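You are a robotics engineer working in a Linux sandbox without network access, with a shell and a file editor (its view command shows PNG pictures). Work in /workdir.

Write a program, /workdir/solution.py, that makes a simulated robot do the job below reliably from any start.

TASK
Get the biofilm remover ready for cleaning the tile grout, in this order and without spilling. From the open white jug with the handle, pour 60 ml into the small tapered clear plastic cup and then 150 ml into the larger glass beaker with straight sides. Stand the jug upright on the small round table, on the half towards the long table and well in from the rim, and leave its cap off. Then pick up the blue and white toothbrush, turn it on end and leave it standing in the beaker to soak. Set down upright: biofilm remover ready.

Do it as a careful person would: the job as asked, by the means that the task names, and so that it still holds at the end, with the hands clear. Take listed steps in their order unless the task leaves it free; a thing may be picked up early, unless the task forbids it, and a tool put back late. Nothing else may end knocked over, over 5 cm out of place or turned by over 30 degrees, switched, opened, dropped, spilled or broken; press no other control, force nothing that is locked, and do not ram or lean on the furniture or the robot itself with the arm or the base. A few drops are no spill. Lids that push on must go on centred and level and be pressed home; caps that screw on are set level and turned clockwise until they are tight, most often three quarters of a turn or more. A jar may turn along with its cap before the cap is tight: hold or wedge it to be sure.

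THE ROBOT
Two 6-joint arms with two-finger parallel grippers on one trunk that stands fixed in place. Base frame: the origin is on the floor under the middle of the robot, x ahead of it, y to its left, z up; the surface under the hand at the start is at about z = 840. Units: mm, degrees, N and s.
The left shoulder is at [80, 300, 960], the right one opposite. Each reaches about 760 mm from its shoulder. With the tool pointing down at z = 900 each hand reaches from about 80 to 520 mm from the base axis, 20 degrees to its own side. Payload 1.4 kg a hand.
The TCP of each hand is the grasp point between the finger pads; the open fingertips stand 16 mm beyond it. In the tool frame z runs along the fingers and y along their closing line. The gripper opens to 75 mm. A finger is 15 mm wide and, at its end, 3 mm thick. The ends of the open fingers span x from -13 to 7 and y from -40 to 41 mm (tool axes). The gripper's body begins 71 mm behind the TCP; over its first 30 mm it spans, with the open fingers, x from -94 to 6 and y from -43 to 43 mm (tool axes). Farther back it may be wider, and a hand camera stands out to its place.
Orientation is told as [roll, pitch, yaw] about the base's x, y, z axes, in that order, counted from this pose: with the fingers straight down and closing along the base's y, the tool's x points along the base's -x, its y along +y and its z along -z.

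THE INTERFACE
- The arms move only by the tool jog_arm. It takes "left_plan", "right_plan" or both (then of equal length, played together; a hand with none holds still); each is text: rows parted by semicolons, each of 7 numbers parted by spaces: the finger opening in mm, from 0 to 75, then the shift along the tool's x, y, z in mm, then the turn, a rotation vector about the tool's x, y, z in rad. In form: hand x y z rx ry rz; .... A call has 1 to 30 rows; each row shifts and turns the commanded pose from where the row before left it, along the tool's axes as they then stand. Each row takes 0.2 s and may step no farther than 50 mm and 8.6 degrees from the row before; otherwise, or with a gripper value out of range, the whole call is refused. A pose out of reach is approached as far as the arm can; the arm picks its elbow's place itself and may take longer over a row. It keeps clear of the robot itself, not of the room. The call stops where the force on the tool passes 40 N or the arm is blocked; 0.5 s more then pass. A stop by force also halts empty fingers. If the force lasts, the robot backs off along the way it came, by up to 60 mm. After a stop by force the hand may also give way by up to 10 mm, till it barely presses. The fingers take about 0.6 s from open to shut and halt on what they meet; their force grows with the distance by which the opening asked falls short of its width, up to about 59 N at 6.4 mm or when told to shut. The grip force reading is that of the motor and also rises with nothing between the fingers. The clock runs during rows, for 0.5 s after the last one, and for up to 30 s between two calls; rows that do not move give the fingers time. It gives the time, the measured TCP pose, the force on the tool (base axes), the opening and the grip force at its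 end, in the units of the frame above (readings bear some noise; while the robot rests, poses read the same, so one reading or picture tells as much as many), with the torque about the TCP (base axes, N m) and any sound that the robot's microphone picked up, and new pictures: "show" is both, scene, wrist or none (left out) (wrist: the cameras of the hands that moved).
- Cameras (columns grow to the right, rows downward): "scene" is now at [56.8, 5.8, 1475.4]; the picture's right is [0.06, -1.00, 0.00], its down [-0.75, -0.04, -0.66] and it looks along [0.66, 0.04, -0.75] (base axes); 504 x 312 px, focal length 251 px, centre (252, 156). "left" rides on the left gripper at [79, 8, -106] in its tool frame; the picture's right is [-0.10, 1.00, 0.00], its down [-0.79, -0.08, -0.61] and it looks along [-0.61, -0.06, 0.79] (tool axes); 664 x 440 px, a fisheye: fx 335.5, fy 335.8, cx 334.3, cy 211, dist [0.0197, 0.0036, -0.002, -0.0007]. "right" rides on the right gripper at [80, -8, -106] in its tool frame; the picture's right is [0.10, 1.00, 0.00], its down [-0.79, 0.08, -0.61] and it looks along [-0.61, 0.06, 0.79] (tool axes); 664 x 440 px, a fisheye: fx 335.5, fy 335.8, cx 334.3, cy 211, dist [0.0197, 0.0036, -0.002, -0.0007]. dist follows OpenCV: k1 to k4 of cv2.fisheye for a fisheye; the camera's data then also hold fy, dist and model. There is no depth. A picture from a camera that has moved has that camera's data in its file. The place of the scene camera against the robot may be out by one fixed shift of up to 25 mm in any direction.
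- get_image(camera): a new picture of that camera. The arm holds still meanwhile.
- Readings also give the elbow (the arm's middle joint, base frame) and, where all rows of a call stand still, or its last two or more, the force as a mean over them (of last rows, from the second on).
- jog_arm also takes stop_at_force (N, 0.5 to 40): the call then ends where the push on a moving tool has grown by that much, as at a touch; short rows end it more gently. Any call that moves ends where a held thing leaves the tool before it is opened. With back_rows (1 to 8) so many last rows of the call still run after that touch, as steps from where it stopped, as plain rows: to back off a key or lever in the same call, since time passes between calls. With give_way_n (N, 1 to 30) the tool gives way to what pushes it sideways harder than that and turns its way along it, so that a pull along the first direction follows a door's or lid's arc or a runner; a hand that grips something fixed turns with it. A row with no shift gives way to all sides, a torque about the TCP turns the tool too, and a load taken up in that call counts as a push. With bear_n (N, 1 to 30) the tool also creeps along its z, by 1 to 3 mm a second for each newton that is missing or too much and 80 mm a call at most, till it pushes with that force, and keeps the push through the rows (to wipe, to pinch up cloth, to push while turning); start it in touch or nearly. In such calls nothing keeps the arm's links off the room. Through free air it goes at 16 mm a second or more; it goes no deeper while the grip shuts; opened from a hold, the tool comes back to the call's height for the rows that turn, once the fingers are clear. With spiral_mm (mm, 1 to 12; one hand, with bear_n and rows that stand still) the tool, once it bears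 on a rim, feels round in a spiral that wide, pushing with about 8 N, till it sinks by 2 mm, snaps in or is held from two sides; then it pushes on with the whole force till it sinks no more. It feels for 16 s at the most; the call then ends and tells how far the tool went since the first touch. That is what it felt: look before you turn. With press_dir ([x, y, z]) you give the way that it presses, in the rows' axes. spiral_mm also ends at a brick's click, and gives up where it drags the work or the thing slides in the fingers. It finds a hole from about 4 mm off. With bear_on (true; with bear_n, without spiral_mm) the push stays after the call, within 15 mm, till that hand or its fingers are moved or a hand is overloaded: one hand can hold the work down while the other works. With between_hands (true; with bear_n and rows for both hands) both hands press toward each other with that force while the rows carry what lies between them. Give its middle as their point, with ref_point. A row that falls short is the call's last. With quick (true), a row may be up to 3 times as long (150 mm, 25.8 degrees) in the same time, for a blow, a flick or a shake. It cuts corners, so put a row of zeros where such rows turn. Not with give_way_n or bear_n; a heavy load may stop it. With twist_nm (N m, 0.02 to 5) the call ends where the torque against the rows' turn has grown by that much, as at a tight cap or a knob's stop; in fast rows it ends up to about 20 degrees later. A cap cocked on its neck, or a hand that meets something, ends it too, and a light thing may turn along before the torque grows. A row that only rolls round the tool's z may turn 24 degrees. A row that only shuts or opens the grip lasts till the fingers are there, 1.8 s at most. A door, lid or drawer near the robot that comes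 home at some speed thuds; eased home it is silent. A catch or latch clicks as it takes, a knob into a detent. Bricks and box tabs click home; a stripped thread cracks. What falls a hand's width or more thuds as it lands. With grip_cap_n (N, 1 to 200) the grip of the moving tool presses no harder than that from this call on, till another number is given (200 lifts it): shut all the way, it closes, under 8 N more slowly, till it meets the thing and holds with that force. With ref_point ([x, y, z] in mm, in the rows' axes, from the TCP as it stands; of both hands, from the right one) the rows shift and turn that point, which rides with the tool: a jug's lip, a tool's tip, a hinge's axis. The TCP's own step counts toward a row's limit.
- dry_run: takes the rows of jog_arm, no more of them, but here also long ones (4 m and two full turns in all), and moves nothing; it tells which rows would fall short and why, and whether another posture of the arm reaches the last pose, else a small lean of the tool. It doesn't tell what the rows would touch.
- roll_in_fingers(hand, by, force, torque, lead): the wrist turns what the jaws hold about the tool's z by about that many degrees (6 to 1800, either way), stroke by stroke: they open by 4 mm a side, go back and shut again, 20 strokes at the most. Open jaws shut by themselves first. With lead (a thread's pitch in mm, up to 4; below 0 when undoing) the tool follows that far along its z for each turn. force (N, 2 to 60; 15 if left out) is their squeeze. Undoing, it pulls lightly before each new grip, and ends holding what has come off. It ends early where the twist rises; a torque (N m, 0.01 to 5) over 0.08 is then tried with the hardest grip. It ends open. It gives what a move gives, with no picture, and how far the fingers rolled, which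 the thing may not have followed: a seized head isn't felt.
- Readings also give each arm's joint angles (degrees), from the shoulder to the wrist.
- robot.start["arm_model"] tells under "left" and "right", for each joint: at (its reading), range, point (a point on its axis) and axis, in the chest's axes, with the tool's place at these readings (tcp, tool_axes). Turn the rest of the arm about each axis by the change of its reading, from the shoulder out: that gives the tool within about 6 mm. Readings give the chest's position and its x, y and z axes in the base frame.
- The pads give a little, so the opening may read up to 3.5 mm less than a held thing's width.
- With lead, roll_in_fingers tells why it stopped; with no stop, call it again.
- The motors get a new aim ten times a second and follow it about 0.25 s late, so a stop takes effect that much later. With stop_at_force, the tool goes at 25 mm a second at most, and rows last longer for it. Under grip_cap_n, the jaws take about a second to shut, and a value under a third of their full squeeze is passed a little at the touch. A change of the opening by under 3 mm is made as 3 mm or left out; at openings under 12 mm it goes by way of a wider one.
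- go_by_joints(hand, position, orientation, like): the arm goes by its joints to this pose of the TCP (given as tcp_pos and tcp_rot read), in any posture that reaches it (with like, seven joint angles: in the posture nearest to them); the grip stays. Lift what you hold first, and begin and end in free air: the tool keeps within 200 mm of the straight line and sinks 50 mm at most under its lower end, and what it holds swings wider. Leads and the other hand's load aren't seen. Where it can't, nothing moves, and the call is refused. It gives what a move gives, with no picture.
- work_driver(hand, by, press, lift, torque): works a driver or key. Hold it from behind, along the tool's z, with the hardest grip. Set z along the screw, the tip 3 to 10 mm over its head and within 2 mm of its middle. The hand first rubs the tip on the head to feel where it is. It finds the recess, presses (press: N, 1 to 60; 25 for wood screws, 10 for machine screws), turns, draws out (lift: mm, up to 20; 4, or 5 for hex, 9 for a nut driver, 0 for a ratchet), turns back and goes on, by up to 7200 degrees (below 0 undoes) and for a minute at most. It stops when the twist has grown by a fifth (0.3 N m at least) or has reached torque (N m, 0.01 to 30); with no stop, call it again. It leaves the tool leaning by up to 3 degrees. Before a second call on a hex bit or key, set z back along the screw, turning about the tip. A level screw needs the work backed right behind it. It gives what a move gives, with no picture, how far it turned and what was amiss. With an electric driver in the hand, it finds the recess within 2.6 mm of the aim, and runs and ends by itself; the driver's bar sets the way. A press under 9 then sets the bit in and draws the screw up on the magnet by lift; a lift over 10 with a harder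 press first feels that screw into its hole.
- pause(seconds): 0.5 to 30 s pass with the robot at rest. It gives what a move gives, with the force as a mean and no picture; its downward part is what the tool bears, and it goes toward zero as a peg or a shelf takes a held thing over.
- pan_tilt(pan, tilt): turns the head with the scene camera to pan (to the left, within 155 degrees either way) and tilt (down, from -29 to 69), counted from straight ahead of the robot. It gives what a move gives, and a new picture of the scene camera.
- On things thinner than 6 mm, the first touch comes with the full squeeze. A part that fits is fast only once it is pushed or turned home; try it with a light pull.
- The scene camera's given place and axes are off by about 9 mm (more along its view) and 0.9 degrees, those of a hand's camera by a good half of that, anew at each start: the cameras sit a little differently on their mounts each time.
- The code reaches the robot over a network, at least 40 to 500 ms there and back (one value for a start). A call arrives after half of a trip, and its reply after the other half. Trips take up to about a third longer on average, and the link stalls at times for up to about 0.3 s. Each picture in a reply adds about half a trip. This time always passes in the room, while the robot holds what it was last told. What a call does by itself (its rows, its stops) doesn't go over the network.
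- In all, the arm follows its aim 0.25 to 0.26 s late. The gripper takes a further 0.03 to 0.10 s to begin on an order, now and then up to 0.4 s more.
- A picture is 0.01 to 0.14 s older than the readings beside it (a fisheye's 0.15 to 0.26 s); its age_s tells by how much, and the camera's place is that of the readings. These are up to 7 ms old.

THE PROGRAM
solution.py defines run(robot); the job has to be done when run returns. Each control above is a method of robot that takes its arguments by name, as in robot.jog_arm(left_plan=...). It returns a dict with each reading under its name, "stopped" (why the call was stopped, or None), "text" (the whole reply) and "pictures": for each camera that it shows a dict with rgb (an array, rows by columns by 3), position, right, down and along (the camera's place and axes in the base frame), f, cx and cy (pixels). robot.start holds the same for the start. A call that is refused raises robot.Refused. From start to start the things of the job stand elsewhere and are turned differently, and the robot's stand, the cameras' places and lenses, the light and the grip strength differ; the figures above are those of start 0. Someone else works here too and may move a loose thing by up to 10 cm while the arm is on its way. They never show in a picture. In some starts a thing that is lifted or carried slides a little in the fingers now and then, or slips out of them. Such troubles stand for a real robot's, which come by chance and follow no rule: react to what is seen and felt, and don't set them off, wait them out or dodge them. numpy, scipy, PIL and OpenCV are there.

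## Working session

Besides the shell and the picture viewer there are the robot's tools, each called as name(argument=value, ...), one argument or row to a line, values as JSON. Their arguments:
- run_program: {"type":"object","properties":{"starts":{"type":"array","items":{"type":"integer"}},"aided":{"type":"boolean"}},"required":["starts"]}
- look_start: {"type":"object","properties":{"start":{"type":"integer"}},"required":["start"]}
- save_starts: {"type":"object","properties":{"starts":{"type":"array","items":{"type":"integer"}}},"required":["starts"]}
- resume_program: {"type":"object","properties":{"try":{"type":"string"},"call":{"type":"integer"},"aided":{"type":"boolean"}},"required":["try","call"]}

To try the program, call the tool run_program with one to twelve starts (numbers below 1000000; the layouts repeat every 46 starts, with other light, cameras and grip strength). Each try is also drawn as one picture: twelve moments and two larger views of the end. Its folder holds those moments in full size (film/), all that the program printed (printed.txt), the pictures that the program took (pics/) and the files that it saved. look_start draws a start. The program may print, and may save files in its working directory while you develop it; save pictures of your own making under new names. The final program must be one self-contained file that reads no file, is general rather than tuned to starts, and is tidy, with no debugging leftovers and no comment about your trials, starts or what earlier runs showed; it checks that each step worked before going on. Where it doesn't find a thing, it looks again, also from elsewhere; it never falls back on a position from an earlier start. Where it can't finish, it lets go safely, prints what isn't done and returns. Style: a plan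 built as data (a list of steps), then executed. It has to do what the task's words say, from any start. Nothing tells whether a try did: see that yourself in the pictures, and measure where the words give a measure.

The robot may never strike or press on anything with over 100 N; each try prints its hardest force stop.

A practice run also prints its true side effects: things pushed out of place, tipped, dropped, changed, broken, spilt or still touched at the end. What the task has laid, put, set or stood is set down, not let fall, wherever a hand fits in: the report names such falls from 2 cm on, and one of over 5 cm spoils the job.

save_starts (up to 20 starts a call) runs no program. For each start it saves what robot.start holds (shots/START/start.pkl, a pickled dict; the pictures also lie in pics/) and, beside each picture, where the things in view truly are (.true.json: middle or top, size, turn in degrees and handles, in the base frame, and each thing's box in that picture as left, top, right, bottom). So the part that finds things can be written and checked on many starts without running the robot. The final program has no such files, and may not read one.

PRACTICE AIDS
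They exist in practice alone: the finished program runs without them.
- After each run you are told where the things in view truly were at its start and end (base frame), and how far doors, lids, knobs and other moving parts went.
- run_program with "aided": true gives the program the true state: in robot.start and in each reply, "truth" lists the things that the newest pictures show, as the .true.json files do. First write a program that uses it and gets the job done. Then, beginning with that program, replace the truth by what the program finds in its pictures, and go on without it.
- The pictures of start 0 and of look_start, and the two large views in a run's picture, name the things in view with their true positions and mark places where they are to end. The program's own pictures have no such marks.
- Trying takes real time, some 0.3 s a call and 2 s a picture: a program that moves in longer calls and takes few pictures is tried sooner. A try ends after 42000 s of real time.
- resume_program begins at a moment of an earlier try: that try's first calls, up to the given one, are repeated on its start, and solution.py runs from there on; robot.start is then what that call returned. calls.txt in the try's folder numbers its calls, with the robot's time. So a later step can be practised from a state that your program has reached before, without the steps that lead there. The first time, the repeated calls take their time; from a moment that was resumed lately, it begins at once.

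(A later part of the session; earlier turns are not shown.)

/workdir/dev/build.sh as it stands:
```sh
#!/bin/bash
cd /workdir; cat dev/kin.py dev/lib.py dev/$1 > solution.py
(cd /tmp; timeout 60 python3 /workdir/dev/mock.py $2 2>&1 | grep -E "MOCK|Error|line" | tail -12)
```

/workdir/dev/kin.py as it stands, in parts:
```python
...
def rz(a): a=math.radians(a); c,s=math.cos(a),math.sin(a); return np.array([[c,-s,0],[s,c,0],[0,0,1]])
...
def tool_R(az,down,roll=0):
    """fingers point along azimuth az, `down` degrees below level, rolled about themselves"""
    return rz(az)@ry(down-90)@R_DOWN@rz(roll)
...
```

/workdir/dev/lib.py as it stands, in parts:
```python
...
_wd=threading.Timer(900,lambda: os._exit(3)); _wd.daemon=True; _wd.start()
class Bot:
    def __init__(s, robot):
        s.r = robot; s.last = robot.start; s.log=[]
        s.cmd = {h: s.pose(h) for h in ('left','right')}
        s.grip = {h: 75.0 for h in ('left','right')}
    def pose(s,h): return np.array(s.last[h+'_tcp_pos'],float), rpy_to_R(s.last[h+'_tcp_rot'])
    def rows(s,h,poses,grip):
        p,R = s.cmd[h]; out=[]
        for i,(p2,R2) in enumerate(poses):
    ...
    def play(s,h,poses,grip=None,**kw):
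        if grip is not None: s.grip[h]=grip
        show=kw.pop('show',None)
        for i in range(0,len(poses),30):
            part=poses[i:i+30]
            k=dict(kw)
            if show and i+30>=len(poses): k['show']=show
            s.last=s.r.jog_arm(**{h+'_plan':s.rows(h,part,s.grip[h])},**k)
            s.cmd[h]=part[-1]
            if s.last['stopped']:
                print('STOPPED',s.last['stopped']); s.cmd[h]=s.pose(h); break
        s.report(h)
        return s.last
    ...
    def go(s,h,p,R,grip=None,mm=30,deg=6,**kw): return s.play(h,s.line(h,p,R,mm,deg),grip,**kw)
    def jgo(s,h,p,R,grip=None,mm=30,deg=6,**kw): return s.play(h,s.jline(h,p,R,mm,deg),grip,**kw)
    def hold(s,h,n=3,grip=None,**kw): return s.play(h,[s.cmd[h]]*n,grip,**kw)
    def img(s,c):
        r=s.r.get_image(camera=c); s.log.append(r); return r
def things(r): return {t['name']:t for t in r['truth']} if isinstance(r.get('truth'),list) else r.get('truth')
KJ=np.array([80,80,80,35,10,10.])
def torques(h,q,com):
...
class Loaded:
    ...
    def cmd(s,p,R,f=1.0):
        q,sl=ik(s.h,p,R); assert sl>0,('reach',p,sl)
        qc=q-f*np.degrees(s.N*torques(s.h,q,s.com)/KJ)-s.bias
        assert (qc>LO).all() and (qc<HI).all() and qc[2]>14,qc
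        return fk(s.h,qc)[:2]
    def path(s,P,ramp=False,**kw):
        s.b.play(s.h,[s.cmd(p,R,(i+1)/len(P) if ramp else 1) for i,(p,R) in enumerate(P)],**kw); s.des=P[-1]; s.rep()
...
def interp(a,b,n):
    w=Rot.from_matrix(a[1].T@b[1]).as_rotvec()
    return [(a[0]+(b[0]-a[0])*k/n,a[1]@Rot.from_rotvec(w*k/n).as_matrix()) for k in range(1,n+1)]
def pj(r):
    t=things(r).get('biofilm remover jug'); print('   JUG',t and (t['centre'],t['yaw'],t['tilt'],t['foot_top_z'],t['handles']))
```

run_program(
  starts=[5,11,37,32],
  aided=true,
)

```text
start 5: the program ran to its end; ended at 108 s after 55 calls; force stops 0; side effects: none; picture: runs/011_start5/film.png
truly, at the start (base frame, mm): biofilm remover jug middle [585.0, -158.0, 938.0], turned -150.0 degrees; dosing cup middle [699.0, -42.0, 874.0], turned -171.0 degrees; lab beaker middle [621.0, 32.0, 887.0], turned 135.0 degrees; round table end top [730.0, -158.0, 840.0], turned 135.0 degrees; toothbrush middle [504.0, -101.0, 848.0], turned -136.0 degrees; jug cap middle [594.0, -297.0, 851.0], turned 135.0 degrees; stirring rod middle [665.0, 396.0, 843.0], turned 143.0 degrees; measuring jug middle [403.0, 615.0, 912.0], turned 155.0 degrees; pail handle middle [756.0, -271.0, 912.0], turned to -0.0 degrees (shut 0.0, open 251.0); meter hood middle [625.0, 639.0, 904.0], turned to -0.0 degrees (shut 0.0, open 105.0); tablet pail middle [823.0, -204.0, 930.0], turned 135.0 degrees
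truly, at the end (base frame, mm): biofilm remover jug middle [595.0, -160.0, 938.0], turned -149.0 degrees; dosing cup middle [699.0, -42.0, 874.0], turned -171.0 degrees; lab beaker middle [621.0, 32.0, 887.0], turned 135.0 degrees; round table end top [730.0, -158.0, 840.0], turned 135.0 degrees; toothbrush middle [504.0, -101.0, 848.0], turned -136.0 degrees; jug cap middle [594.0, -297.0, 851.0], turned 135.0 degrees; pail handle middle [756.0, -271.0, 912.0], turned to -0.0 degrees (shut 0.0, open 251.0); stirring rod middle [665.0, 396.0, 843.0], turned 143.0 degrees; measuring jug middle [403.0, 615.0, 912.0], turned 155.0 degrees; tablet pail middle [823.0, -204.0, 930.0], turned 135.0 degrees; pail lid middle [823.0, -204.0, 1015.0], turned 135.0 degrees; meter hood middle [625.0, 639.0, 904.0], turned to -0.0 degrees (shut 0.0, open 105.0)
truly, parts that move: pail handle turns from 0 (shut) to 251 (open) degrees: -0 at the start, -0 to -0 on the way, -0 at the end; meter hood turns from 0 (shut) to 105 (open) degrees: -0 at the start, -0 to -0 on the way, -0 at the end
 -0.4  4.6 -0.4  0.5] tau/N [ 0.     0.515  0.429  0.221  0.024 -0.002] raw dq [-0.07  3.78  2.61  8.24  0.54  0.52]
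   JUG ([583.0, -159.0, 942.0], -149.0, 4, [839.0, 1044.0], [[563.0, -170.0, 1028.0]])
t=88.5 right [ 558.6 -172.4  947. ] err [-23.1  -5.4 -91.9] rot err [-1.9 16.1 -0.9] dq [-0.1  4.1  3.   8.9  0.7  0.5] F [-0.6, -0.9, -11.5] M [0.01, 0.08, 0.06] w 61.4 44.7
   des err [-10.7  -0.9 -23. ] dq [-0.1  0.6 -0.1  5.3 -0.3  0.5] tau/N [ 0.     0.512  0.429  0.218  0.025 -0.003] raw dq [-0.06  4.14  2.96  8.9   0.71  0.55]
   JUG ([580.0, -160.0, 943.0], -149.0, 5, [840.0, 1046.0], [[563.0, -170.0, 1030.0]])
t=89.9 right [ 555.7 -173.1  949.5] err [-25.   -5.9 -99.9] rot err [-2.2 17.7 -0.9] dq [-0.1  4.5  3.  10.2  0.7  0.5] F [-1.2, -0.7, -12.1] M [-0.03, 0.12, 0.04] w 61.4 45.0
   des err [-13.6  -1.6 -30.5] dq [-0.1  0.9 -0.1  6.6 -0.3  0.5] tau/N [ 0.     0.508  0.429  0.213  0.027 -0.004] raw dq [-0.1   4.48  3.01 10.2   0.65  0.48]
   JUG ([577.0, -161.0, 944.0], -149.0, 7, [840.0, 1049.0], [[562.0, -170.0, 1032.0]])
t=94.8 right [ 555.8 -173.1  950.5] err [-24.9  -5.9 -98.9] rot err [-2.2 17.6 -0.8] dq [-0.1  4.4  3.  10.2  0.7  0.5] F [-0.9, -1.5, -11.7] M [-0.01, 0.15, 0.03] w 61.4 45.4
   JUG ([577.0, -161.0, 945.0], -149.0, 7, [841.0, 1050.0], [[562.0, -170.0, 1033.0]])
t=100.0 right [ 556.1 -172.9  951.2] err [-24.6  -5.7 -98.2] rot err [-2.2 17.5 -0.8] dq [-0.1  4.4  2.9 10.2  0.7  0.5] F [0.4, 0.2, -11.4] M [0.02, 0.15, 0.04] w 61.4 45.1
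   JUG ([578.0, -161.0, 946.0], -149.0, 7, [842.0, 1051.0], [[562.0, -170.0, 1034.0]])
t=102.5 right [ 568.7 -170.7  943.7] err [-16.6  -4.2 -52.9] rot err [-1.2 10.9 -0.7] dq [-0.1  1.4  1.3  8.1  0.6  0.5] F [-0.7, -0.3, -1.9] M [0.02, 0.26, -0.01] w 61.2 44.0
   des err [-0.6  0.8 13.7] dq [-0.1 -2.1 -1.6  4.5 -0.4  0.5] tau/N [ 0.     0.524  0.43   0.23   0.019 -0.001] raw dq [-0.05  1.44  1.26  8.14  0.6   0.46]
   JUG ([591.0, -157.0, 942.0], -149.0, 5, [839.0, 1046.0], [[568.0, -164.0, 1028.0]])
t=104.8 right [ 571.3 -169.6  937.6] err [2.  1.9 7.6] rot err [ 1.  -0.8  0.1] dq [-0.  -0.3 -0.3 -0.6 -0.4  0.9] F [-2.3, -0.3, -1.2] M [0.37, -0.21, 0.0] w 61.2 44.1
t=106.6 right [ 571.6 -170.6  936.6] err [2.3 0.9 6.6] rot err [ 0.7 -0.8  0.2] dq [-0.1 -0.2 -0.4 -0.4 -0.4  0.5] F [-2.2, -0.8, 0.7] M [0.05, 0.05, -0.01] w 74.9 0.1
t=108.3 right [ 485.7 -219.2  925.2] err [ 3.   2.3 -4.8] rot err [0.2 0.7 0. ] dq [ 0.4  1.4 -0.7 -0.2  0.3  0.3] F [4.5, 1.3, -1.0] M [0.03, 0.06, -0.05] w 74.9 0.1

start 11: the program ran to its end; ended at 49 s after 30 calls; force stops 0; side effects: none; picture: runs/011_start11/film.png
truly, at the start (base frame, mm): biofilm remover jug middle [658.0, -156.0, 938.0], turned -173.0 degrees; dosing cup middle [774.0, -72.0, 874.0], turned 68.0 degrees; lab beaker middle [692.0, 32.0, 887.0], turned 135.0 degrees; round table end top [801.0, -158.0, 840.0], turned 135.0 degrees; toothbrush middle [578.0, -69.0, 848.0], turned 43.0 degrees; jug cap middle [665.0, -297.0, 851.0], turned 135.0 degrees; measuring jug middle [474.0, 615.0, 912.0], turned 155.0 degrees; stirring rod middle [735.0, 396.0, 843.0], turned 143.0 degrees; pail handle middle [827.0, -271.0, 912.0], turned to -0.0 degrees (shut 0.0, open 251.0); meter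 hood middle [695.0, 639.0, 904.0], turned to -0.0 degrees (shut 0.0, open 105.0)
truly, at the end (base frame, mm): biofilm remover jug middle [629.0, -164.0, 938.0], turned -168.0 degrees; dosing cup middle [774.0, -72.0, 874.0], turned 68.0 degrees; lab beaker middle [692.0, 32.0, 887.0], turned 135.0 degrees; round table end top [801.0, -158.0, 840.0], turned 135.0 degrees; toothbrush middle [578.0, -69.0, 848.0], turned 43.0 degrees; jug cap middle [665.0, -297.0, 851.0], turned 135.0 degrees; measuring jug middle [474.0, 615.0, 912.0], turned 155.0 degrees; pail handle middle [827.0, -271.0, 912.0], turned to -0.0 degrees (shut 0.0, open 251.0); stirring rod middle [735.0, 396.0, 843.0], turned 143.0 degrees; tablet pail middle [894.0, -204.0, 930.0], turned 135.0 degrees; pail lid middle [894.0, -204.0, 1015.0], turned 135.0 degrees; meter hood middle [695.0, 639.0, 904.0], turned to -0.0 degrees (shut 0.0, open 105.0)
truly, parts that move: pail handle turns from 0 (shut) to 251 (open) degrees: -0 at the start, -0 to -0 on the way, -0 at the end; meter hood turns from 0 (shut) to 105 (open) degrees: -0 at the start, -0 to -0 on the way, -0 at the end
05, 0.04] w 74.9 0.0
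t=33.4 right [ 524.7 -180.1  943.8] err [ 5.2 -0.6  0.7] rot err [ 0.5 -0.7 -0.1] dq [-0.4  1.  -0.6 -1.3 -0.3  0.2] F [6.3, 2.0, -1.8] M [-0.05, 0.07, 0.02] w 74.9 0.2
t=34.5 right [ 513.9 -184.2  955.8] err [5.4 3.6 5.8] rot err [ 1.  -1.7 -0.6] dq [ 0.5  0.8 -0.6 -2.   0.9  0.7] F [3.8, 2.0, -1.6] M [0.02, -0.06, -0.04] w 74.9 0.1
t=35.5 right [ 551.5 -177.8  936. ] err [-1.2  1.4  6. ] rot err [ 0.8 -0.9 -0.8] dq [ 0.5 -0.8  0.5 -0.7  1.1  0.8] F [-7.0, -2.1, 1.7] M [0.01, 0.1, -0.04] w 74.9 0.0
t=38.8 right [ 618.7 -164.3  943.3] err [ 2.2  2.5 13.3] rot err [ 1.  -2.1 -0.4] dq [ 0.3 -0.8 -0.  -1.4  0.5  0.6] F [-5.3, 0.2, -0.5] M [0.03, -0.12, -0.05] w 74.9 0.0
t=41.0 right [ 618.5 -163.6  942.4] err [ 2.   3.2 12.4] rot err [ 0.9 -1.9 -0.1] dq [ 0.3 -0.7 -0.1 -1.2  0.2  0.5] F [-6.4, -0.6, 0.6] M [0.01, -0.24, -0.08] w 61.9 56.3
t=43.2 right [ 618.1 -165.3  947.7] err [-13.9  -2.1 -69.7] rot err [-2.3  9.8 -0.1] dq [0.2 3.4 2.5 4.2 0.2 0.2] F [-0.6, 0.4, -10.3] M [0.01, -0.25, -0.01] w 61.6 56.0
   des err [1.6 1.5 7.7] dq [ 0.2 -0.5 -0.6  0.4  0.4  0.2] tau/N [ 0.     0.579  0.455  0.247 -0.003 -0.   ] raw dq [0.19 3.43 2.48 4.2  0.22 0.23]
   JUG ([639.0, -163.0, 938.0], -169.0, 1, [840.0, 1037.0], [[613.0, -169.0, 1023.0]])
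t=44.4 right [ 614.7 -166.3  950. ] err [-16.3  -2.8 -77.9] rot err [-2.8 11.6 -0.1] dq [0.2 3.5 2.6 5.8 0.2 0.2] F [0.0, 0.5, -10.0] M [0.01, -0.14, -0.02] w 61.6 56.3
   des err [-1.8  0.5  0. ] dq [ 0.2 -0.4 -0.5  2.   0.3  0.2] tau/N [ 0.     0.575  0.455  0.243 -0.003 -0.   ] raw dq [0.17 3.51 2.6  5.83 0.19 0.22]
   JUG ([636.0, -164.0, 940.0], -169.0, 2, [840.0, 1040.0], [[611.0, -170.0, 1025.0]])
STOPPED stopped in row 2 (right hand): the arm was blocked; the commanded pose is now the measured one
t=46.0 right [ 608.2 -167.5  944.3] err [0. 0. 0.] rot err [0. 0. 0.] dq [0. 0. 0. 0. 0. 0.] F [-1.7, -0.8, -0.1] M [-0.14, -0.02, -0.03] w 61.4 54.5
   des err [ -8.3  -0.7 -15.7] dq [ 0.2  0.   0.1  4.   0.3 -0.3] tau/N [ 0.     0.567  0.45   0.235 -0.004  0.001] raw dq [0. 0. 0. 0. 0. 0.]
   JUG ([629.0, -166.0, 938.0], -168.0, 1, [840.0, 1036.0], [[602.0, -173.0, 1023.0]])
t=47.6 right [ 609.4 -167.2  946.6] err [1.2 0.3 2.3] rot err [ 0.3 -0.5 -0. ] dq [-0.  -0.  -0.  -0.6 -0.1  0.2] F [1.3, 0.4, 0.6] M [-0.09, 0.11, 0.05] w 74.9 0.0
t=49.1 right [ 515.6 -187.3  945. ] err [ 5.6 -0.7  0.7] rot err [ 0.4 -0.7 -0.1] dq [-0.4  1.1 -0.7 -1.3 -0.3  0.2] F [5.2, 0.0, -0.6] M [-0.01, 0.07, 0.03] w 74.9 0.0

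start 37: the program ran to its end; ended at 43 s after 25 calls; force stops 0; side effects: none; picture: runs/011_start37/film.png
truly, at the start (base frame, mm): biofilm remover jug middle [621.0, -140.0, 938.0], turned -158.0 degrees; dosing cup middle [747.0, -18.0, 874.0], turned 97.0 degrees; lab beaker middle [656.0, 67.0, 887.0], turned 135.0 degrees; round table end top [766.0, -122.0, 840.0], turned 135.0 degrees; toothbrush middle [550.0, -41.0, 848.0], turned 59.0 degrees; jug cap middle [629.0, -262.0, 851.0], turned 135.0 degrees; stirring rod middle [700.0, 431.0, 843.0], turned 143.0 degrees; measuring jug middle [438.0, 651.0, 912.0], turned 155.0 degrees; pail handle middle [792.0, -236.0, 912.0], turned to -0.0 degrees (shut 0.0, open 251.0)
truly, at the end (base frame, mm): biofilm remover jug middle [675.0, -123.0, 938.0], turned -157.0 degrees; dosing cup middle [747.0, -18.0, 874.0], turned 97.0 degrees; lab beaker middle [656.0, 67.0, 887.0], turned 135.0 degrees; round table end top [766.0, -122.0, 840.0], turned 135.0 degrees; toothbrush middle [550.0, -41.0, 848.0], turned 59.0 degrees; jug cap middle [629.0, -262.0, 851.0], turned 135.0 degrees; pail handle middle [792.0, -236.0, 912.0], turned to -0.0 degrees (shut 0.0, open 251.0); tablet pail middle [859.0, -169.0, 930.0], turned 135.0 degrees; pail lid middle [859.0, -169.0, 1015.0], turned 135.0 degrees; stirring rod middle [700.0, 431.0, 843.0], turned 143.0 degrees; measuring jug middle [438.0, 651.0, 912.0], turned 155.0 degrees
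truly, parts that move: pail handle turns from 0 (shut) to 251 (open) degrees: -0 at the start, -0 to -0 on the way, -0 at the end
-1.9, 2.4] M [0.11, -0.3, 0.06] w 74.8 0.1
t=24.1 right [ 617.8 -141.5  944.1] err [-0.   0.9 14.1] rot err [ 0.3 -1.6  0.4] dq [-0.  -1.5  0.2 -0.4 -0.4 -0.2] F [-4.9, -1.2, 2.3] M [-0.04, 0.01, 0.02] w 62.6 56.1
STOPPED stopped in row 8 (right hand): the arm was blocked; the commanded pose is now the measured one
t=26.8 right [ 619.3 -141.3  947.7] err [0. 0. 0.] rot err [0. 0. 0.] dq [0. 0. 0. 0. 0. 0.] F [-0.7, -0.1, -1.0] M [0.08, -0.33, -0.02] w 62.6 55.9
   des err [1.5 1.1 7.7] dq [ 0.  -0.6 -0.8  0.9 -0.3 -0.2] tau/N [0.    0.586 0.455 0.245 0.007 0.   ] raw dq [0. 0. 0. 0. 0. 0.]
   JUG ([659.0, -130.0, 939.0], -156.0, 1, [840.0, 1038.0], [[635.0, -141.0, 1024.0]])
t=28.5 right [ 619.6 -142.2  947.8] err [ 0.3 -0.9  0.1] rot err [0. 0. 0.] dq [-0.1  0.  -0.   0.  -0.1 -0. ] F [-0.7, 0.3, -0.4] M [0.02, 0.03, -0.02] w 74.8 0.1
t=29.9 right [ 528.2 -179.9  945.9] err [ 1.6 -1.1 -1.8] rot err [-0.   0.4 -0.3] dq [-0.1  0.4 -0.5  0.4  0.2  0.1] F [5.7, 1.5, -0.5] M [0.0, 0.13, -0.05] w 74.8 0.0
t=30.8 right [ 533.3 -182.6  952.2] err [-1.4 -1.9  2.2] rot err [ 0.3 -0.4 -0.6] dq [-0.  -0.6  0.7 -0.7  0.5  0.3] F [-6.2, -0.7, -0.1] M [0.07, -0.06, -0.01] w 74.8 0.1
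t=31.8 right [ 574.8 -165.5  938. ] err [-1.4 -2.3  8. ] rot err [ 0.2 -1.  -0.2] dq [-0.2 -1.3  0.7 -0.5 -0.1  0. ] F [-5.8, -2.7, 2.4] M [0.02, -0.01, 0.04] w 74.8 0.1
t=35.0 right [ 636.4 -138.5  944.7] err [ 0.4 -0.7 14.7] rot err [ 0.3 -1.7  0.3] dq [-0.2 -1.5  0.3 -0.5 -0.5 -0.2] F [-7.7, -2.7, 2.1] M [0.1, -0.27, 0.09] w 74.8 0.0
t=37.0 right [ 636.  -136.6  945.1] err [ 0.   1.2 15.1] rot err [ 0.5 -1.6  0.7] dq [-0.1 -1.5  0.2 -0.4 -0.8 -0.1] F [-5.9, -1.5, 2.0] M [0.13, -0.37, 0.05] w 62.6 55.8
STOPPED stopped in row 8 (right hand): the arm was blocked; the commanded pose is now the measured one
t=39.7 right [ 635.9 -137.5  948.8] err [0. 0. 0.] rot err [0. 0. 0.] dq [0. 0. 0. 0. 0. 0.] F [-0.1, -0.8, -2.0] M [0.1, -0.33, -0.02] w 62.6 55.4
   des err [-0.1  0.3  8.8] dq [-0.1 -0.9 -0.5  1.1 -0.5 -0.2] tau/N [0.    0.603 0.46  0.244 0.008 0.   ] raw dq [0. 0. 0. 0. 0. 0.]
   JUG ([675.0, -125.0, 939.0], -156.0, 2, [840.0, 1039.0], [[651.0, -136.0, 1025.0]])
t=41.5 right [ 636.1 -138.   948.9] err [ 0.2 -0.5  0.1] rot err [0. 0. 0.] dq [-0.1  0.  -0.   0.  -0.1 -0. ] F [0.7, 0.5, -0.7] M [0.01, -0.02, 0.0] w 74.5 0.1
t=42.9 right [ 544.5 -175.6  948.2] err [ 0.7  1.  -0.6] rot err [ 0.1  0.3 -0.3] dq [ 0.2  0.1 -0.4  0.5  0.5  0.3] F [6.2, 2.2, -2.5] M [0.0, 0.06, -0.08] w 74.5 0.0

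start 32: the program ran to its end; ended at 60 s after 36 calls; force stops 0; side effects: none; picture: runs/011_start32/film.png
truly, at the start (base frame, mm): biofilm remover jug middle [600.0, -187.0, 938.0], turned -168.0 degrees; dosing cup middle [768.0, -86.0, 874.0], turned 64.0 degrees; lab beaker middle [656.0, -4.0, 887.0], turned 135.0 degrees; round table end top [766.0, -193.0, 840.0], turned 135.0 degrees; toothbrush middle [552.0, -85.0, 848.0], turned -135.0 degrees; jug cap middle [629.0, -332.0, 851.0], turned 135.0 degrees; measuring jug middle [438.0, 580.0, 912.0], turned 155.0 degrees; stirring rod middle [700.0, 361.0, 843.0], turned 143.0 degrees; pail handle middle [792.0, -307.0, 912.0], turned to -0.0 degrees (shut 0.0, open 251.0); meter hood middle [660.0, 603.0, 904.0], turned to -0.0 degrees (shut 0.0, open 105.0); funnel middle [276.0, 700.0, 902.0], turned 135.0 degrees
truly, at the end (base frame, mm): biofilm remover jug middle [555.0, -195.0, 938.0], turned -170.0 degrees; dosing cup middle [768.0, -86.0, 874.0], turned 64.0 degrees; lab beaker middle [656.0, -4.0, 887.0], turned 135.0 degrees; round table end top [766.0, -193.0, 840.0], turned 135.0 degrees; toothbrush middle [552.0, -85.0, 848.0], turned -135.0 degrees; jug cap middle [629.0, -332.0, 851.0], turned 135.0 degrees; measuring jug middle [438.0, 580.0, 912.0], turned 155.0 degrees; stirring rod middle [700.0, 361.0, 843.0], turned 143.0 degrees; pail handle middle [792.0, -307.0, 912.0], turned to -0.0 degrees (shut 0.0, open 251.0); meter hood middle [660.0, 603.0, 904.0], turned to -0.0 degrees (shut 0.0, open 105.0); funnel middle [276.0, 700.0, 902.0], turned 135.0 degrees; tablet pail middle [859.0, -239.0, 930.0], turned 135.0 degrees; pail lid middle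 [859.0, -239.0, 1015.0], turned 135.0 degrees
truly, parts that move: pail handle turns from 0 (shut) to 251 (open) degrees: -0 at the start, -0 to -0 on the way, -0 at the end; meter hood turns from 0 (shut) to 105 (open) degrees: -0 at the start, -0 to -0 on the way, -0 at the end
9
t=51.4 right [ 546.1 -194.8  944.5] err [-16.3  -4.  -61.4] rot err [-2.6 10.2  0. ] dq [-0.   2.7  2.2  5.6 -0.  -0.2] F [1.5, 0.8, -9.7] M [0.01, -0.14, -0.05] w 61.2 60.3
   des err [ 0.7 -0.5  4.5] dq [-0.  -0.7 -0.8  1.8  0.1 -0.2] tau/N [ 0.     0.502  0.435  0.245 -0.003  0.   ] raw dq [-0.02  2.72  2.17  5.58 -0.03 -0.2 ]
   JUG ([571.0, -190.0, 940.0], -170.0, 2, [840.0, 1040.0], [[546.0, -195.0, 1025.0]])
t=52.6 right [ 542.9 -195.5  947.1] err [-18.6  -4.5 -69.5] rot err [-3.  11.8  0.1] dq [-0.   2.9  2.4  6.8 -0.  -0.2] F [2.0, 0.3, -10.0] M [0.01, -0.17, 0.0] w 61.2 60.7
   des err [-2.5 -1.2 -2.9] dq [-0.  -0.5 -0.6  3.   0.1 -0.2] tau/N [ 0.     0.498  0.438  0.241 -0.003  0.   ] raw dq [-0.01  2.92  2.35  6.84 -0.04 -0.19]
   JUG ([567.0, -191.0, 941.0], -170.0, 4, [840.0, 1043.0], [[545.0, -195.0, 1028.0]])
t=53.8 right [ 540.1 -196.   949.6] err [-20.5  -4.8 -77.7] rot err [-3.3 13.3  0.1] dq [ 0.   3.3  2.5  7.9 -0.  -0.2] F [0.5, 0.6, -11.2] M [0.0, -0.08, -0.03] w 61.2 59.8
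   des err [ -5.3  -1.7 -10.4] dq [ 0.  -0.1 -0.5  4.1  0.1 -0.2] tau/N [ 0.     0.495  0.439  0.237 -0.003  0.   ] raw dq [ 0.01  3.26  2.51  7.89 -0.03 -0.19]
   JUG ([564.0, -192.0, 943.0], -170.0, 5, [840.0, 1046.0], [[544.0, -195.0, 1030.0]])
t=55.1 right [ 537.  -196.7  951.4] err [-22.7  -5.3 -86.5] rot err [-3.7 14.8  0.2] dq [-0.   3.6  2.8  8.7 -0.2 -0.2] F [-0.8, -0.2, -12.3] M [-0.05, -0.03, -0.01] w 61.2 60.1
   des err [ -8.4  -2.4 -18.6] dq [-0.   0.2 -0.2  4.9 -0.  -0.2] tau/N [ 0.     0.491  0.44   0.233 -0.003  0.001] raw dq [-0.04  3.64  2.83  8.73 -0.17 -0.22]
   JUG ([561.0, -193.0, 944.0], -170.0, 7, [840.0, 1049.0], [[543.0, -195.0, 1032.0]])
STOPPED stopped in row 2 (right hand): the arm was blocked; the commanded pose is now the measured one
t=56.9 right [ 531.9 -197.6  949.6] err [0. 0. 0.] rot err [0. 0. 0.] dq [0. 0. 0. 0. 0. 0.] F [-0.9, 1.3, -0.5] M [0.08, -0.11, 0.04] w 61.2 59.9
   des err [-13.5  -3.3 -30.4] dq [-0.   0.7  0.1  6.6 -0.1 -0.1] tau/N [ 0.     0.484  0.438  0.227 -0.004  0.001] raw dq [0. 0. 0. 0. 0. 0.]
   JUG ([557.0, -193.0, 945.0], -170.0, 8, [839.0, 1051.0], [[541.0, -196.0, 1033.0]])
t=58.7 right [ 532.8 -197.3  951.2] err [0.9 0.3 1.6] rot err [ 0.1 -0.4  0.1] dq [-0.  -0.  -0.  -0.4 -0.1 -0.1] F [0.3, 0.4, -0.5] M [-0.01, 0.0, 0.0] w 75.2 0.1
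t=60.3 right [ 436.6 -214.8  948.8] err [ 3.2  0.2 -0.8] rot err [ 0.  -0.4  0. ] dq [-0.1  1.2 -0.2 -1.4 -0.1 -0.1] F [5.0, 0.1, -0.5] M [-0.04, 0.11, 0.07] w 75.2 0.1
```

```bash
cd /workdir; for s in 5 37; do echo == $s; grep -E "^t=|STOP|JUG" runs/011_start$s/printed.txt | sed 's/rot err \[[^]]*\]//; s/M \[[^]]*\]//; s/right//; s/  */ /g' | cut -c1-150 | sed -n '5,26p'; done
```

```text
== 5
t=12.3 [ 561.3 -171.8 934.4] err [-2. -1.3 4.4] dq [-0.3 -0.8 0.5 -0.2 -0.6 0.7] F [-4.6, -1.0, 0.3] w 62.6 50.1
t=15.4 [ 570.9 -166.2 978.3] err [ -7.7 -0.6 -28.2] dq [0.1 1. 1.3 2.5 0.1 0.5] F [-2.3, -0.9, 0.4] w 61.0 50.8
 JUG ([586.0, -158.0, 938.0], -150.0, 0, [840.0, 1036.0], [[562.0, -172.0, 1023.0]])
t=16.8 [ 570.5 -167. 979.2] err [ -7.2 -1.3 -37.9] dq [0. 2. 1.5 2.3 0.2 0.1] F [3.1, 0.6, -3.4] w 61.0 51.1
 JUG ([586.0, -158.0, 938.0], -150.0, 0, [840.0, 1036.0], [[562.0, -172.0, 1022.0]])
t=18.1 [ 568.5 -167.8 980. ] err [ -8.3 -1.9 -47.6] dq [ 0. 2.5 1.7 3.3 0.3 -0.3] F [-2.6, -0.7, -4.3] w 61.0 49.9
 JUG ([584.0, -160.0, 938.0], -150.0, 0, [840.0, 1036.0], [[560.0, -174.0, 1023.0]])
t=19.5 [ 566. -169.6 981.5] err [ -9.8 -3.6 -56.7] dq [-0. 2.8 1.9 4.6 0.5 -0.5] F [-0.4, 0.5, -6.8] w 61.0 49.7
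 JUG ([581.0, -161.0, 938.0], -149.0, 0, [840.0, 1036.0], [[557.0, -176.0, 1023.0]])
t=20.8 [ 562.5 -170.2 983.1] err [-12.4 -4.1 -65.6] dq [-0.1 3.1 2.5 5. 0.5 -0.5] F [0.8, 0.0, -12.0] w 60.7 50.1
 JUG ([577.0, -161.0, 939.0], -149.0, 1, [840.0, 1037.0], [[554.0, -177.0, 1023.0]])
t=25.8 [ 562.4 -170.8 982.5] err [-12.5 -4.7 -66.2] dq [-0.1 3.1 2.5 5.3 0.4 -0.5] F [0.6, 0.3, -9.5] w 60.7 49.4
 JUG ([577.0, -161.0, 939.0], -149.0, 1, [840.0, 1037.0], [[554.0, -177.0, 1024.0]])
t=31.0 [ 562.3 -170.8 982.5] err [-12.6 -4.7 -66.2] dq [-0.1 3.1 2.5 5.3 0.4 -0.5] F [0.8, 0.4, -8.9] w 60.7 50.1
 JUG ([576.0, -162.0, 939.0], -149.0, 1, [840.0, 1037.0], [[554.0, -177.0, 1024.0]])
t=33.5 [ 571.7 -166.4 978.6] err [ -7.7 -0.9 -17.3] dq [-0.1 -0.2 0.6 3.8 -0.3 1.1] F [-1.6, -0.1, 3.3] w 60.7 49.2
 JUG ([587.0, -157.0, 938.0], -150.0, 1, [840.0, 1036.0], [[562.0, -170.0, 1023.0]])
t=35.8 [ 572.5 -166. 975.6] err [ 9.2 4.5 45.6] dq [-0.2 -2.7 -1.2 -3.4 -1.2 2.1] F [-3.2, -1.1, 8.7] w 60.7 49.0
t=37.6 [ 566.8 -169.1 944.1] err [ 3.5 1.4 14.1] dq [-0.2 -0.9 -0.7 -0.4 -0.7 0.5] F [0.1, -0.1, 2.3] w 74.6 0.0
t=39.2 [ 478.7 -219.6 927. ] err [ 2. 0.9 -3. ] dq [ 0.2 0.7 -0.7 0.8 0.3 0.3] F [5.7, 1.5, -2.2] w 74.6 0.1
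t=40.7 [ 471.6 -224.8 944.2] err [-0.5 0.7 -5.8] dq [ 0.1 0.8 0.1 -0.1 0.2 0.2] F [-0.4, 1.4, -4.0] w 74.6 0.0
t=41.9 [ 507.9 -203.9 928. ] err [-3.2 -0.9 -2. ] dq [-0.1 -0.4 0.5 0.5 -0.1 -0.3] F [-5.7, -0.7, 2.7] w 74.6 0.1
== 37
t=11.1 [ 595.1 -148.1 935.9] err [-2.7 1.3 5.9] dq [-0.1 -1. 0.7 -0.3 -1.1 -0.3] F [-4.3, -1.7, 1.0] w 62.9 55.9
STOPPED stopped in row 8 ( hand): the arm was blocked; the commanded pose is now the measured one
t=13.8 [ 597.3 -147.6 939.6] err [0. 0. 0.] dq [0. 0. 0. 0. 0. 0.] F [-0.1, -0.4, -1.6] w 62.9 55.9
 JUG ([641.0, -135.0, 939.0], -156.0, 1, [840.0, 1038.0], [[617.0, -146.0, 1025.0]])
t=15.5 [ 597.6 -148.3 939.5] err [ 0.3 -0.7 -0.1] dq [-0.1 0.1 0. -0.2 -0.1 0. ] F [0.3, 0.4, -1.2] w 74.8 0.0
t=16.9 [ 504.8 -186.6 938.1] err [ 0.2 -1.5 -1.5] dq [-0.2 0.1 -0.2 0.6 0.1 0.2] F [4.3, 1.9, -2.2] w 74.8 0.0
t=17.9 [ 514.3 -185. 948.9] err [-1.5 -1.4 -1.1] dq [-0.1 -0.1 0.6 -0.6 0.2 0.3] F [-4.0, -0.5, -1.4] w 74.8 0.0
t=18.9 [ 557.2 -167.1 935.3] err [-0.4 -0.4 5.3] dq [-0.1 -0.7 0.2 -0.2 -0.2 -0. ] F [-6.4, -1.3, 2.4] w 74.8 0.2
t=22.1 [ 617.2 -144. 943.9] err [-0.6 -1.6 13.9] dq [-0.4 -1.6 0.7 -0.9 -0.9 -0.2] F [-6.7, -1.9, 2.4] w 74.8 0.1
t=24.1 [ 617.8 -141.5 944.1] err [-0. 0.9 14.1] dq [-0. -1.5 0.2 -0.4 -0.4 -0.2] F [-4.9, -1.2, 2.3] w 62.6 56.1
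STOPPED stopped in row 8 ( hand): the arm was blocked; the commanded pose is now the measured one
t=26.8 [ 619.3 -141.3 947.7] err [0. 0. 0.] dq [0. 0. 0. 0. 0. 0.] F [-0.7, -0.1, -1.0] w 62.6 55.9
 JUG ([659.0, -130.0, 939.0], -156.0, 1, [840.0, 1038.0], [[635.0, -141.0, 1024.0]])
t=28.5 [ 619.6 -142.2 947.8] err [ 0.3 -0.9 0.1] dq [-0.1 0. -0. 0. -0.1 -0. ] F [-0.7, 0.3, -0.4] w 74.8 0.1
t=29.9 [ 528.2 -179.9 945.9] err [ 1.6 -1.1 -1.8] dq [-0.1 0.4 -0.5 0.4 0.2 0.1] F [5.7, 1.5, -0.5] w 74.8 0.0
t=30.8 [ 533.3 -182.6 952.2] err [-1.4 -1.9 2.2] dq [-0. -0.6 0.7 -0.7 0.5 0.3] F [-6.2, -0.7, -0.1] w 74.8 0.1
t=31.8 [ 574.8 -165.5 938. ] err [-1.4 -2.3 8. ] dq [-0.2 -1.3 0.7 -0.5 -0.1 0. ] F [-5.8, -2.7, 2.4] w 74.8 0.1
t=35.0 [ 636.4 -138.5 944.7] err [ 0.4 -0.7 14.7] dq [-0.2 -1.5 0.3 -0.5 -0.5 -0.2] F [-7.7, -2.7, 2.1] w 74.8 0.0
t=37.0 [ 636. -136.6 945.1] err [ 0. 1.2 15.1] dq [-0.1 -1.5 0.2 -0.4 -0.8 -0.1] F [-5.9, -1.5, 2.0] w 62.6 55.8
STOPPED stopped in row 8 ( hand): the arm was blocked; the commanded pose is now the measured one
t=39.7 [ 635.9 -137.5 948.8] err [0. 0. 0.] dq [0. 0. 0. 0. 0. 0.] F [-0.1, -0.8, -2.0] w 62.6 55.4
 JUG ([675.0, -125.0, 939.0], -156.0, 2, [840.0, 1039.0], [[651.0, -136.0, 1025.0]])
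```

```bash
cd /workdir; python3 - <<'E'
s=open('dev/lib.py').read()
s=s.replace("KJ=np.array([80,80,80,35,10,10.])","KJ=np.array([80,80,80,10,10,10.])")
s=s.replace("class Bot:","_LOG=open('log.txt','w')\ndef print(*a):\n    _LOG.write(' '.join(str(x) for x in a)+'\\n'); _LOG.flush()\nclass Bot:")
open('dev/lib.py','w').write(s)
E
cat > dev/show.sh <<'E'
#!/bin/bash
grep -E "^t=|STOP|JUG|##|des err" $1/log.txt | sed 's/rot err \[[^]]*\]//; s/M \[[^]]*\]//; s/right//; s/tau.*//; s/  */ /g' | cut -c1-150
E
chmod +x dev/show.sh
cat > dev/e6.py <<'E'
def run(robot):
    b=Bot(robot)
    b.go('right',[330,-320,960],b.cmd['right'][1])
    for k,(n,lift) in enumerate([(16,30),(6,30),(4,40)]):
        T=things(b.img('scene'))
        j=T['biofilm remover jug']; c=np.array(j['centre']); c[2]=840; hd=j['yaw']+180
        if j['tilt']>3: return
        hd=(hd+180)%360-180
        G=(np.array([-25,0,90.]),tool_R(0,15))
        def tool(pj,Rj): return pj+Rj@G[0],Rj@G[1]
        Rj=rz(hd); p,R=tool(c,Rj)
        b.jgo('right',p-Rj@[110,0,-20],R,grip=75)
        b.go('right',p-Rj@[65,0,0],R)
        b.go('right',p,R,mm=10)
        b.hold('right',6,grip=0)
        print('## ramp',n,lift)
        L=Loaded(b,'right',G[1].T@(np.array([0,0,65.])-G[0]),N=9.5)
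        L.path(interp((p,R),(p+[0,0,lift],R),n),ramp=True,show='scene'); pj(b.last)
        if not b.last['stopped']:
            for name,P in [('hold',[L.des]*3),('2mm',[(L.des[0]+[0,0,2],R)]),('10mm',interp(L.des,(L.des[0]+[0,0,12],R),3)),('down',interp(L.des,(L.des[0]+[0,0,0],R),3)),('side',interp(L.des,(L.des[0]+[0,10,0],R),10)),('roll',[(L.des[0],R@rz(3))]),('long hold',[L.des]*20)]:
                print('##',name); L.path(P)
                if b.last['stopped']: break
            pj(b.img('scene'))
            if not b.last['stopped']: L.path(interp(L.des,(p+[0,0,0],R),6),show='scene'); pj(b.last)
            b.go('right',p,R,mm=20)
        b.hold('right',4,grip=75)
        b.go('right',b.cmd['right'][0]-Rj@[100,0,0],R)
E
dev/build.sh e6.py 37
```

```text
MOCK OK
```

run_program(
  starts=[37],
  aided=true,
)

```text
start 37: the program ran to its end; ended at 40 s after 25 calls; force stops 0; side effects: none; picture: runs/012_start37/film.png
truly, at the start (base frame, mm): biofilm remover jug middle [621.0, -140.0, 938.0], turned -158.0 degrees; dosing cup middle [747.0, -18.0, 874.0], turned 97.0 degrees; lab beaker middle [656.0, 67.0, 887.0], turned 135.0 degrees; round table end top [766.0, -122.0, 840.0], turned 135.0 degrees; toothbrush middle [550.0, -41.0, 848.0], turned 59.0 degrees; jug cap middle [629.0, -262.0, 851.0], turned 135.0 degrees; stirring rod middle [700.0, 431.0, 843.0], turned 143.0 degrees; measuring jug middle [438.0, 651.0, 912.0], turned 155.0 degrees; pail handle middle [792.0, -236.0, 912.0], turned to -0.0 degrees (shut 0.0, open 251.0)
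truly, at the end (base frame, mm): biofilm remover jug middle [663.0, -130.0, 938.0], turned -160.0 degrees; dosing cup middle [747.0, -18.0, 874.0], turned 97.0 degrees; lab beaker middle [656.0, 67.0, 887.0], turned 135.0 degrees; round table end top [766.0, -122.0, 840.0], turned 135.0 degrees; toothbrush middle [550.0, -41.0, 848.0], turned 59.0 degrees; jug cap middle [629.0, -262.0, 851.0], turned 135.0 degrees; pail handle middle [792.0, -236.0, 912.0], turned to -0.0 degrees (shut 0.0, open 251.0); tablet pail middle [859.0, -169.0, 930.0], turned 135.0 degrees; pail lid middle [859.0, -169.0, 1015.0], turned 135.0 degrees; stirring rod middle [700.0, 431.0, 843.0], turned 143.0 degrees; measuring jug middle [438.0, 651.0, 912.0], turned 155.0 degrees
truly, parts that move: pail handle turns from 0 (shut) to 251 (open) degrees: -0 at the start, -0 to -0 on the way, -0 at the end
```

```bash
cd /workdir; R=$(ls -d runs/* | tail -1); ls $R; dev/show.sh $R | sed -n '5,200p' | grep -v " w 7"
```

```text
calls.txt
film
film.png
log.txt
pics
printed.txt
solution.py
t=10.0 [ 595.8 -148.2 938.8] err [-2. 1.2 8.8] dq [-0.1 -1.2 0.8 -0.9 -0.9 -0. ] F [-6.0, -1.9, 1.2] w 62.9 55.9
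## ramp 16 30
STOPPED stopped in row 16 ( hand): the arm was blocked; the commanded pose is now the measured one
t=14.3 [ 596.8 -150. 944.7] err [0. 0. 0.] dq [0. 0. 0. 0. 0. 0.] F [-1.2, -0.4, -2.7] w 62.9 56.6
 des err [ -1. -0.6 -15.3] dq [-0. 1.5 0.5 -0.7 0. -0.1] 
 JUG ([638.0, -137.0, 940.0], -156.0, 3, [840.0, 1041.0], [[616.0, -147.0, 1026.0]])
t=23.3 [ 618.8 -141. 954.1] err [ 3. 2.4 24.1] dq [-0.1 -1.7 0. -1.9 -1.2 -0.4] F [-5.5, -1.6, 1.2] w 62.3 56.1
## ramp 6 30
STOPPED stopped in row 6 ( hand): the arm was blocked; the commanded pose is now the measured one
t=25.6 [ 617.7 -144.8 961.5] err [0. 0. 0.] dq [0. 0. 0. 0. 0. 0.] F [-4.0, -0.7, -3.3] w 62.1 55.3
 des err [ 1.9 -1.4 1.5] dq [-0.2 0.3 1. -3.1 -0.3 -0.4] 
 JUG ([652.0, -136.0, 940.0], -157.0, 2, [840.0, 1040.0], [[629.0, -146.0, 1026.0]])
t=34.7 [ 632.1 -139.3 951.5] err [ 3.3 3.1 21.5] dq [ 0. -1.3 0. -2.3 -0.7 -0.3] F [-5.7, -2.2, 1.5] w 62.1 56.2
## ramp 4 40
STOPPED stopped in row 4 ( hand): the arm was blocked; the commanded pose is now the measured one
t=36.7 [ 626.3 -143.7 958.2] err [0. 0. 0.] dq [0. 0. 0. 0. 0. 0.] F [-1.6, 1.3, -2.7] w 62.1 54.4
 des err [ -2.5 -1.3 -11.8] dq [ 0. 0.7 1.8 -2.3 0.2 -0.4] 
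 JUG ([662.0, -135.0, 941.0], -159.0, 3, [840.0, 1043.0], [[641.0, -144.0, 1028.0]])
```

```bash
cd /workdir; dev/show.sh runs/011_start5 >/dev/null 2>&1; grep -E "^t=|STOP|JUG" runs/011_start5/printed.txt | sed 's/rot err \[[^]]*\]//; s/M \[[^]]*\]//; s/right//; s/  */ /g' | cut -c1-130 | sed -n '28,66p' | grep -v "w 7"
sed -i 's/enumerate(\[(16,30),(6,30),(4,40)\])/enumerate([(16,90),(10,60)])/; s/\[-25,0,90.\]/[-30,0,100.]/' dev/e6.py; sed -i "s/print('STOPPED',s.last\['stopped'\]);/print('STOPPED',s.last['stopped']); print(s.last['text']);/" dev/lib.py; dev/build.sh e6.py 37
```

```text
t=47.5 [ 566.2 -171. 935.4] err [-1.1 -0.5 5.4] dq [-0.3 -0.8 0.3 -0.1 -0.6 0.7] F [-3.7, -2.3, 0.9] w 62.4 50.9
t=49.9 [ 565.9 -169.3 941.6] err [-16.6 -3.7 -65.4] dq [-0. 3. 2.1 6.2 0.6 0.7] F [0.9, -0.3, -9.6] w 61.4 46.1
 JUG ([588.0, -157.0, 939.0], -150.0, 2, [840.0, 1039.0], [[564.0, -168.0, 1025.0]])
t=51.3 [ 563.7 -170.1 943.2] err [-17.9 -4.4 -74.4] dq [-0.1 3.6 2.4 6.4 0.5 0.6] F [0.7, 0.2, -11.2] w 61.4 46.0
 JUG ([586.0, -157.0, 940.0], -150.0, 3, [839.0, 1041.0], [[563.0, -168.0, 1026.0]])
t=52.6 [ 559.1 -171.2 946.1] err [-21.6 -5.3 -82.1] dq [-0.1 3.5 2.8 8. 0.4 0.5] F [0.2, -0.1, -10.5] w 61.4 45.3
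 JUG ([581.0, -158.0, 942.0], -150.0, 4, [839.0, 1044.0], [[561.0, -168.0, 1028.0]])
t=54.0 [ 555.1 -171.6 948.6] err [-24.7 -5.6 -90.1] dq [-0.1 3.7 3.2 9. 0.4 0.5] F [-0.5, -0.9, -11.4] w 61.4 45.2
 JUG ([577.0, -159.0, 943.0], -149.0, 5, [840.0, 1046.0], [[559.0, -168.0, 1030.0]])
t=55.4 [ 552.7 -172.3 950.7] err [-26.1 -6.1 -98.5] dq [-0.2 4.1 3.4 9.8 0.5 0.5] F [0.3, -0.2, -13.3] w 61.2 45.9
 JUG ([574.0, -159.0, 944.0], -149.0, 6, [840.0, 1048.0], [[558.0, -168.0, 1031.0]])
t=60.3 [ 552.8 -172.4 951.4] err [-26. -6.2 -97.8] dq [-0.2 4.1 3.4 9.8 0.5 0.4] F [-0.4, 0.5, -11.5] w 61.2 45.1
 JUG ([575.0, -159.0, 945.0], -149.0, 6, [841.0, 1049.0], [[559.0, -168.0, 1032.0]])
t=65.5 [ 552.9 -172.3 952.3] err [-25.9 -6.1 -96.9] dq [-0.2 4. 3.4 9.8 0.5 0.4] F [0.4, -0.4, -12.4] w 61.2 44.5
 JUG ([575.0, -159.0, 946.0], -149.0, 6, [841.0, 1050.0], [[559.0, -168.0, 1033.0]])
t=68.1 [ 565.3 -169.2 940.5] err [-18.1 -3.7 -55.9] dq [-0.1 1.6 1.5 8. 0.3 0.5] F [0.3, -0.7, -0.7] w 61.2 44.9
 JUG ([587.0, -156.0, 939.0], -149.0, 2, [840.0, 1039.0], [[562.0, -167.0, 1024.0]])
t=70.4 [ 566.5 -169.6 937. ] err [-0.8 0.9 7. ] dq [-0.2 -1. -0.4 1.1 -0.6 1.2] F [-1.7, -1.0, 6.1] w 61.2 45.0
t=82.1 [ 569. -171.1 933.6] err [-0.3 0.4 3.6] dq [-0.2 -0.3 0.1 -0.4 -0.6 0.8] F [-3.4, -2.0, 1.4] w 62.4 50.3
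t=84.5 [ 568.1 -170.2 939.8] err [-16.4 -3.6 -67.4] dq [-0.1 3.4 2.1 5.7 0.2 0.7] F [1.4, -1.0, -10.1] w 61.7 46.5
 JUG ([590.0, -158.0, 939.0], -149.0, 2, [840.0, 1039.0], [[566.0, -169.0, 1024.0]])
t=85.8 [ 564.2 -170.8 942.2] err [-19.4 -4. -75.6] dq [-0.1 3.5 2.6 6.7 0.5 0.6] F [-0.6, 0.1, -10.5] w 61.4 45.8
 JUG ([586.0, -159.0, 941.0], -149.0, 3, [839.0, 1042.0], [[564.0, -169.0, 1026.0]])
t=87.2 [ 561.3 -171.7 944.6] err [-21.4 -4.8 -83.7] dq [-0.1 3.8 2.6 8.2 0.5 0.5] F [-1.0, -1.0, -9.8] w 61.4 45.4
 JUG ([583.0, -159.0, 942.0], -149.0, 4, [839.0, 1044.0], [[563.0, -170.0, 1028.0]])
t=88.5 [ 558.6 -172.4 947. ] err [-23.1 -5.4 -91.9] dq [-0.1 4.1 3. 8.9 0.7 0.5] F [-0.6, -0.9, -11.5] w 61.4 44.7
 JUG ([580.0, -160.0, 943.0], -149.0, 5, [840.0, 1046.0], [[563.0, -170.0, 1030.0]])
t=89.9 [ 555.7 -173.1 949.5] err [-25. -5.9 -99.9] dq [-0.1 4.5 3. 10.2 0.7 0.5] F [-1.2, -0.7, -12.1] w 61.4 45.0
 JUG ([577.0, -161.0, 944.0], -149.0, 7, [840.0, 1049.0], [[562.0, -170.0, 1032.0]])
t=94.8 [ 555.8 -173.1 950.5] err [-24.9 -5.9 -98.9] dq [-0.1 4.4 3. 10.2 0.7 0.5] F [-0.9, -1.5, -11.7] w 61.4 45.4
 JUG ([577.0, -161.0, 945.0], -149.0, 7, [841.0, 1050.0], [[562.0, -170.0, 1033.0]])
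t=100.0 [ 556.1 -172.9 951.2] err [-24.6 -5.7 -98.2] dq [-0.1 4.4 2.9 10.2 0.7 0.5] F [0.4, 0.2, -11.4] w 61.4 45.1
 JUG ([578.0, -161.0, 946.0], -149.0, 7, [842.0, 1051.0], [[562.0, -170.0, 1034.0]])
t=102.5 [ 568.7 -170.7 943.7] err [-16.6 -4.2 -52.9] dq [-0.1 1.4 1.3 8.1 0.6 0.5] F [-0.7, -0.3, -1.9] w 61.2 44.0
MOCK OK
```

run_program(
  starts=[37],
  aided=true,
)

```text
start 37: the program ran to its end; ended at 30 s after 17 calls; force stops 0; side effects: none; picture: runs/013_start37/film.png
truly, at the start (base frame, mm): biofilm remover jug middle [621.0, -140.0, 938.0], turned -158.0 degrees; dosing cup middle [747.0, -18.0, 874.0], turned 97.0 degrees; lab beaker middle [656.0, 67.0, 887.0], turned 135.0 degrees; round table end top [766.0, -122.0, 840.0], turned 135.0 degrees; toothbrush middle [550.0, -41.0, 848.0], turned 59.0 degrees; jug cap middle [629.0, -262.0, 851.0], turned 135.0 degrees; stirring rod middle [700.0, 431.0, 843.0], turned 143.0 degrees; measuring jug middle [438.0, 651.0, 912.0], turned 155.0 degrees; pail handle middle [792.0, -236.0, 912.0], turned to -0.0 degrees (shut 0.0, open 251.0)
truly, at the end (base frame, mm): biofilm remover jug middle [620.0, -144.0, 938.0], turned -161.0 degrees; dosing cup middle [747.0, -18.0, 874.0], turned 97.0 degrees; lab beaker middle [656.0, 67.0, 887.0], turned 135.0 degrees; round table end top [766.0, -122.0, 840.0], turned 135.0 degrees; toothbrush middle [550.0, -41.0, 848.0], turned 59.0 degrees; jug cap middle [629.0, -262.0, 851.0], turned 135.0 degrees; pail handle middle [792.0, -236.0, 912.0], turned to -0.0 degrees (shut 0.0, open 251.0); stirring rod middle [700.0, 431.0, 843.0], turned 143.0 degrees; pail lid middle [859.0, -169.0, 1015.0], turned 135.0 degrees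; tablet pail middle [859.0, -169.0, 930.0], turned 135.0 degrees; measuring jug middle [438.0, 651.0, 912.0], turned 155.0 degrees
truly, parts that move: pail handle turns from 0 (shut) to 251 (open) degrees: -0 at the start, -0 to -0 on the way, -0 at the end
```

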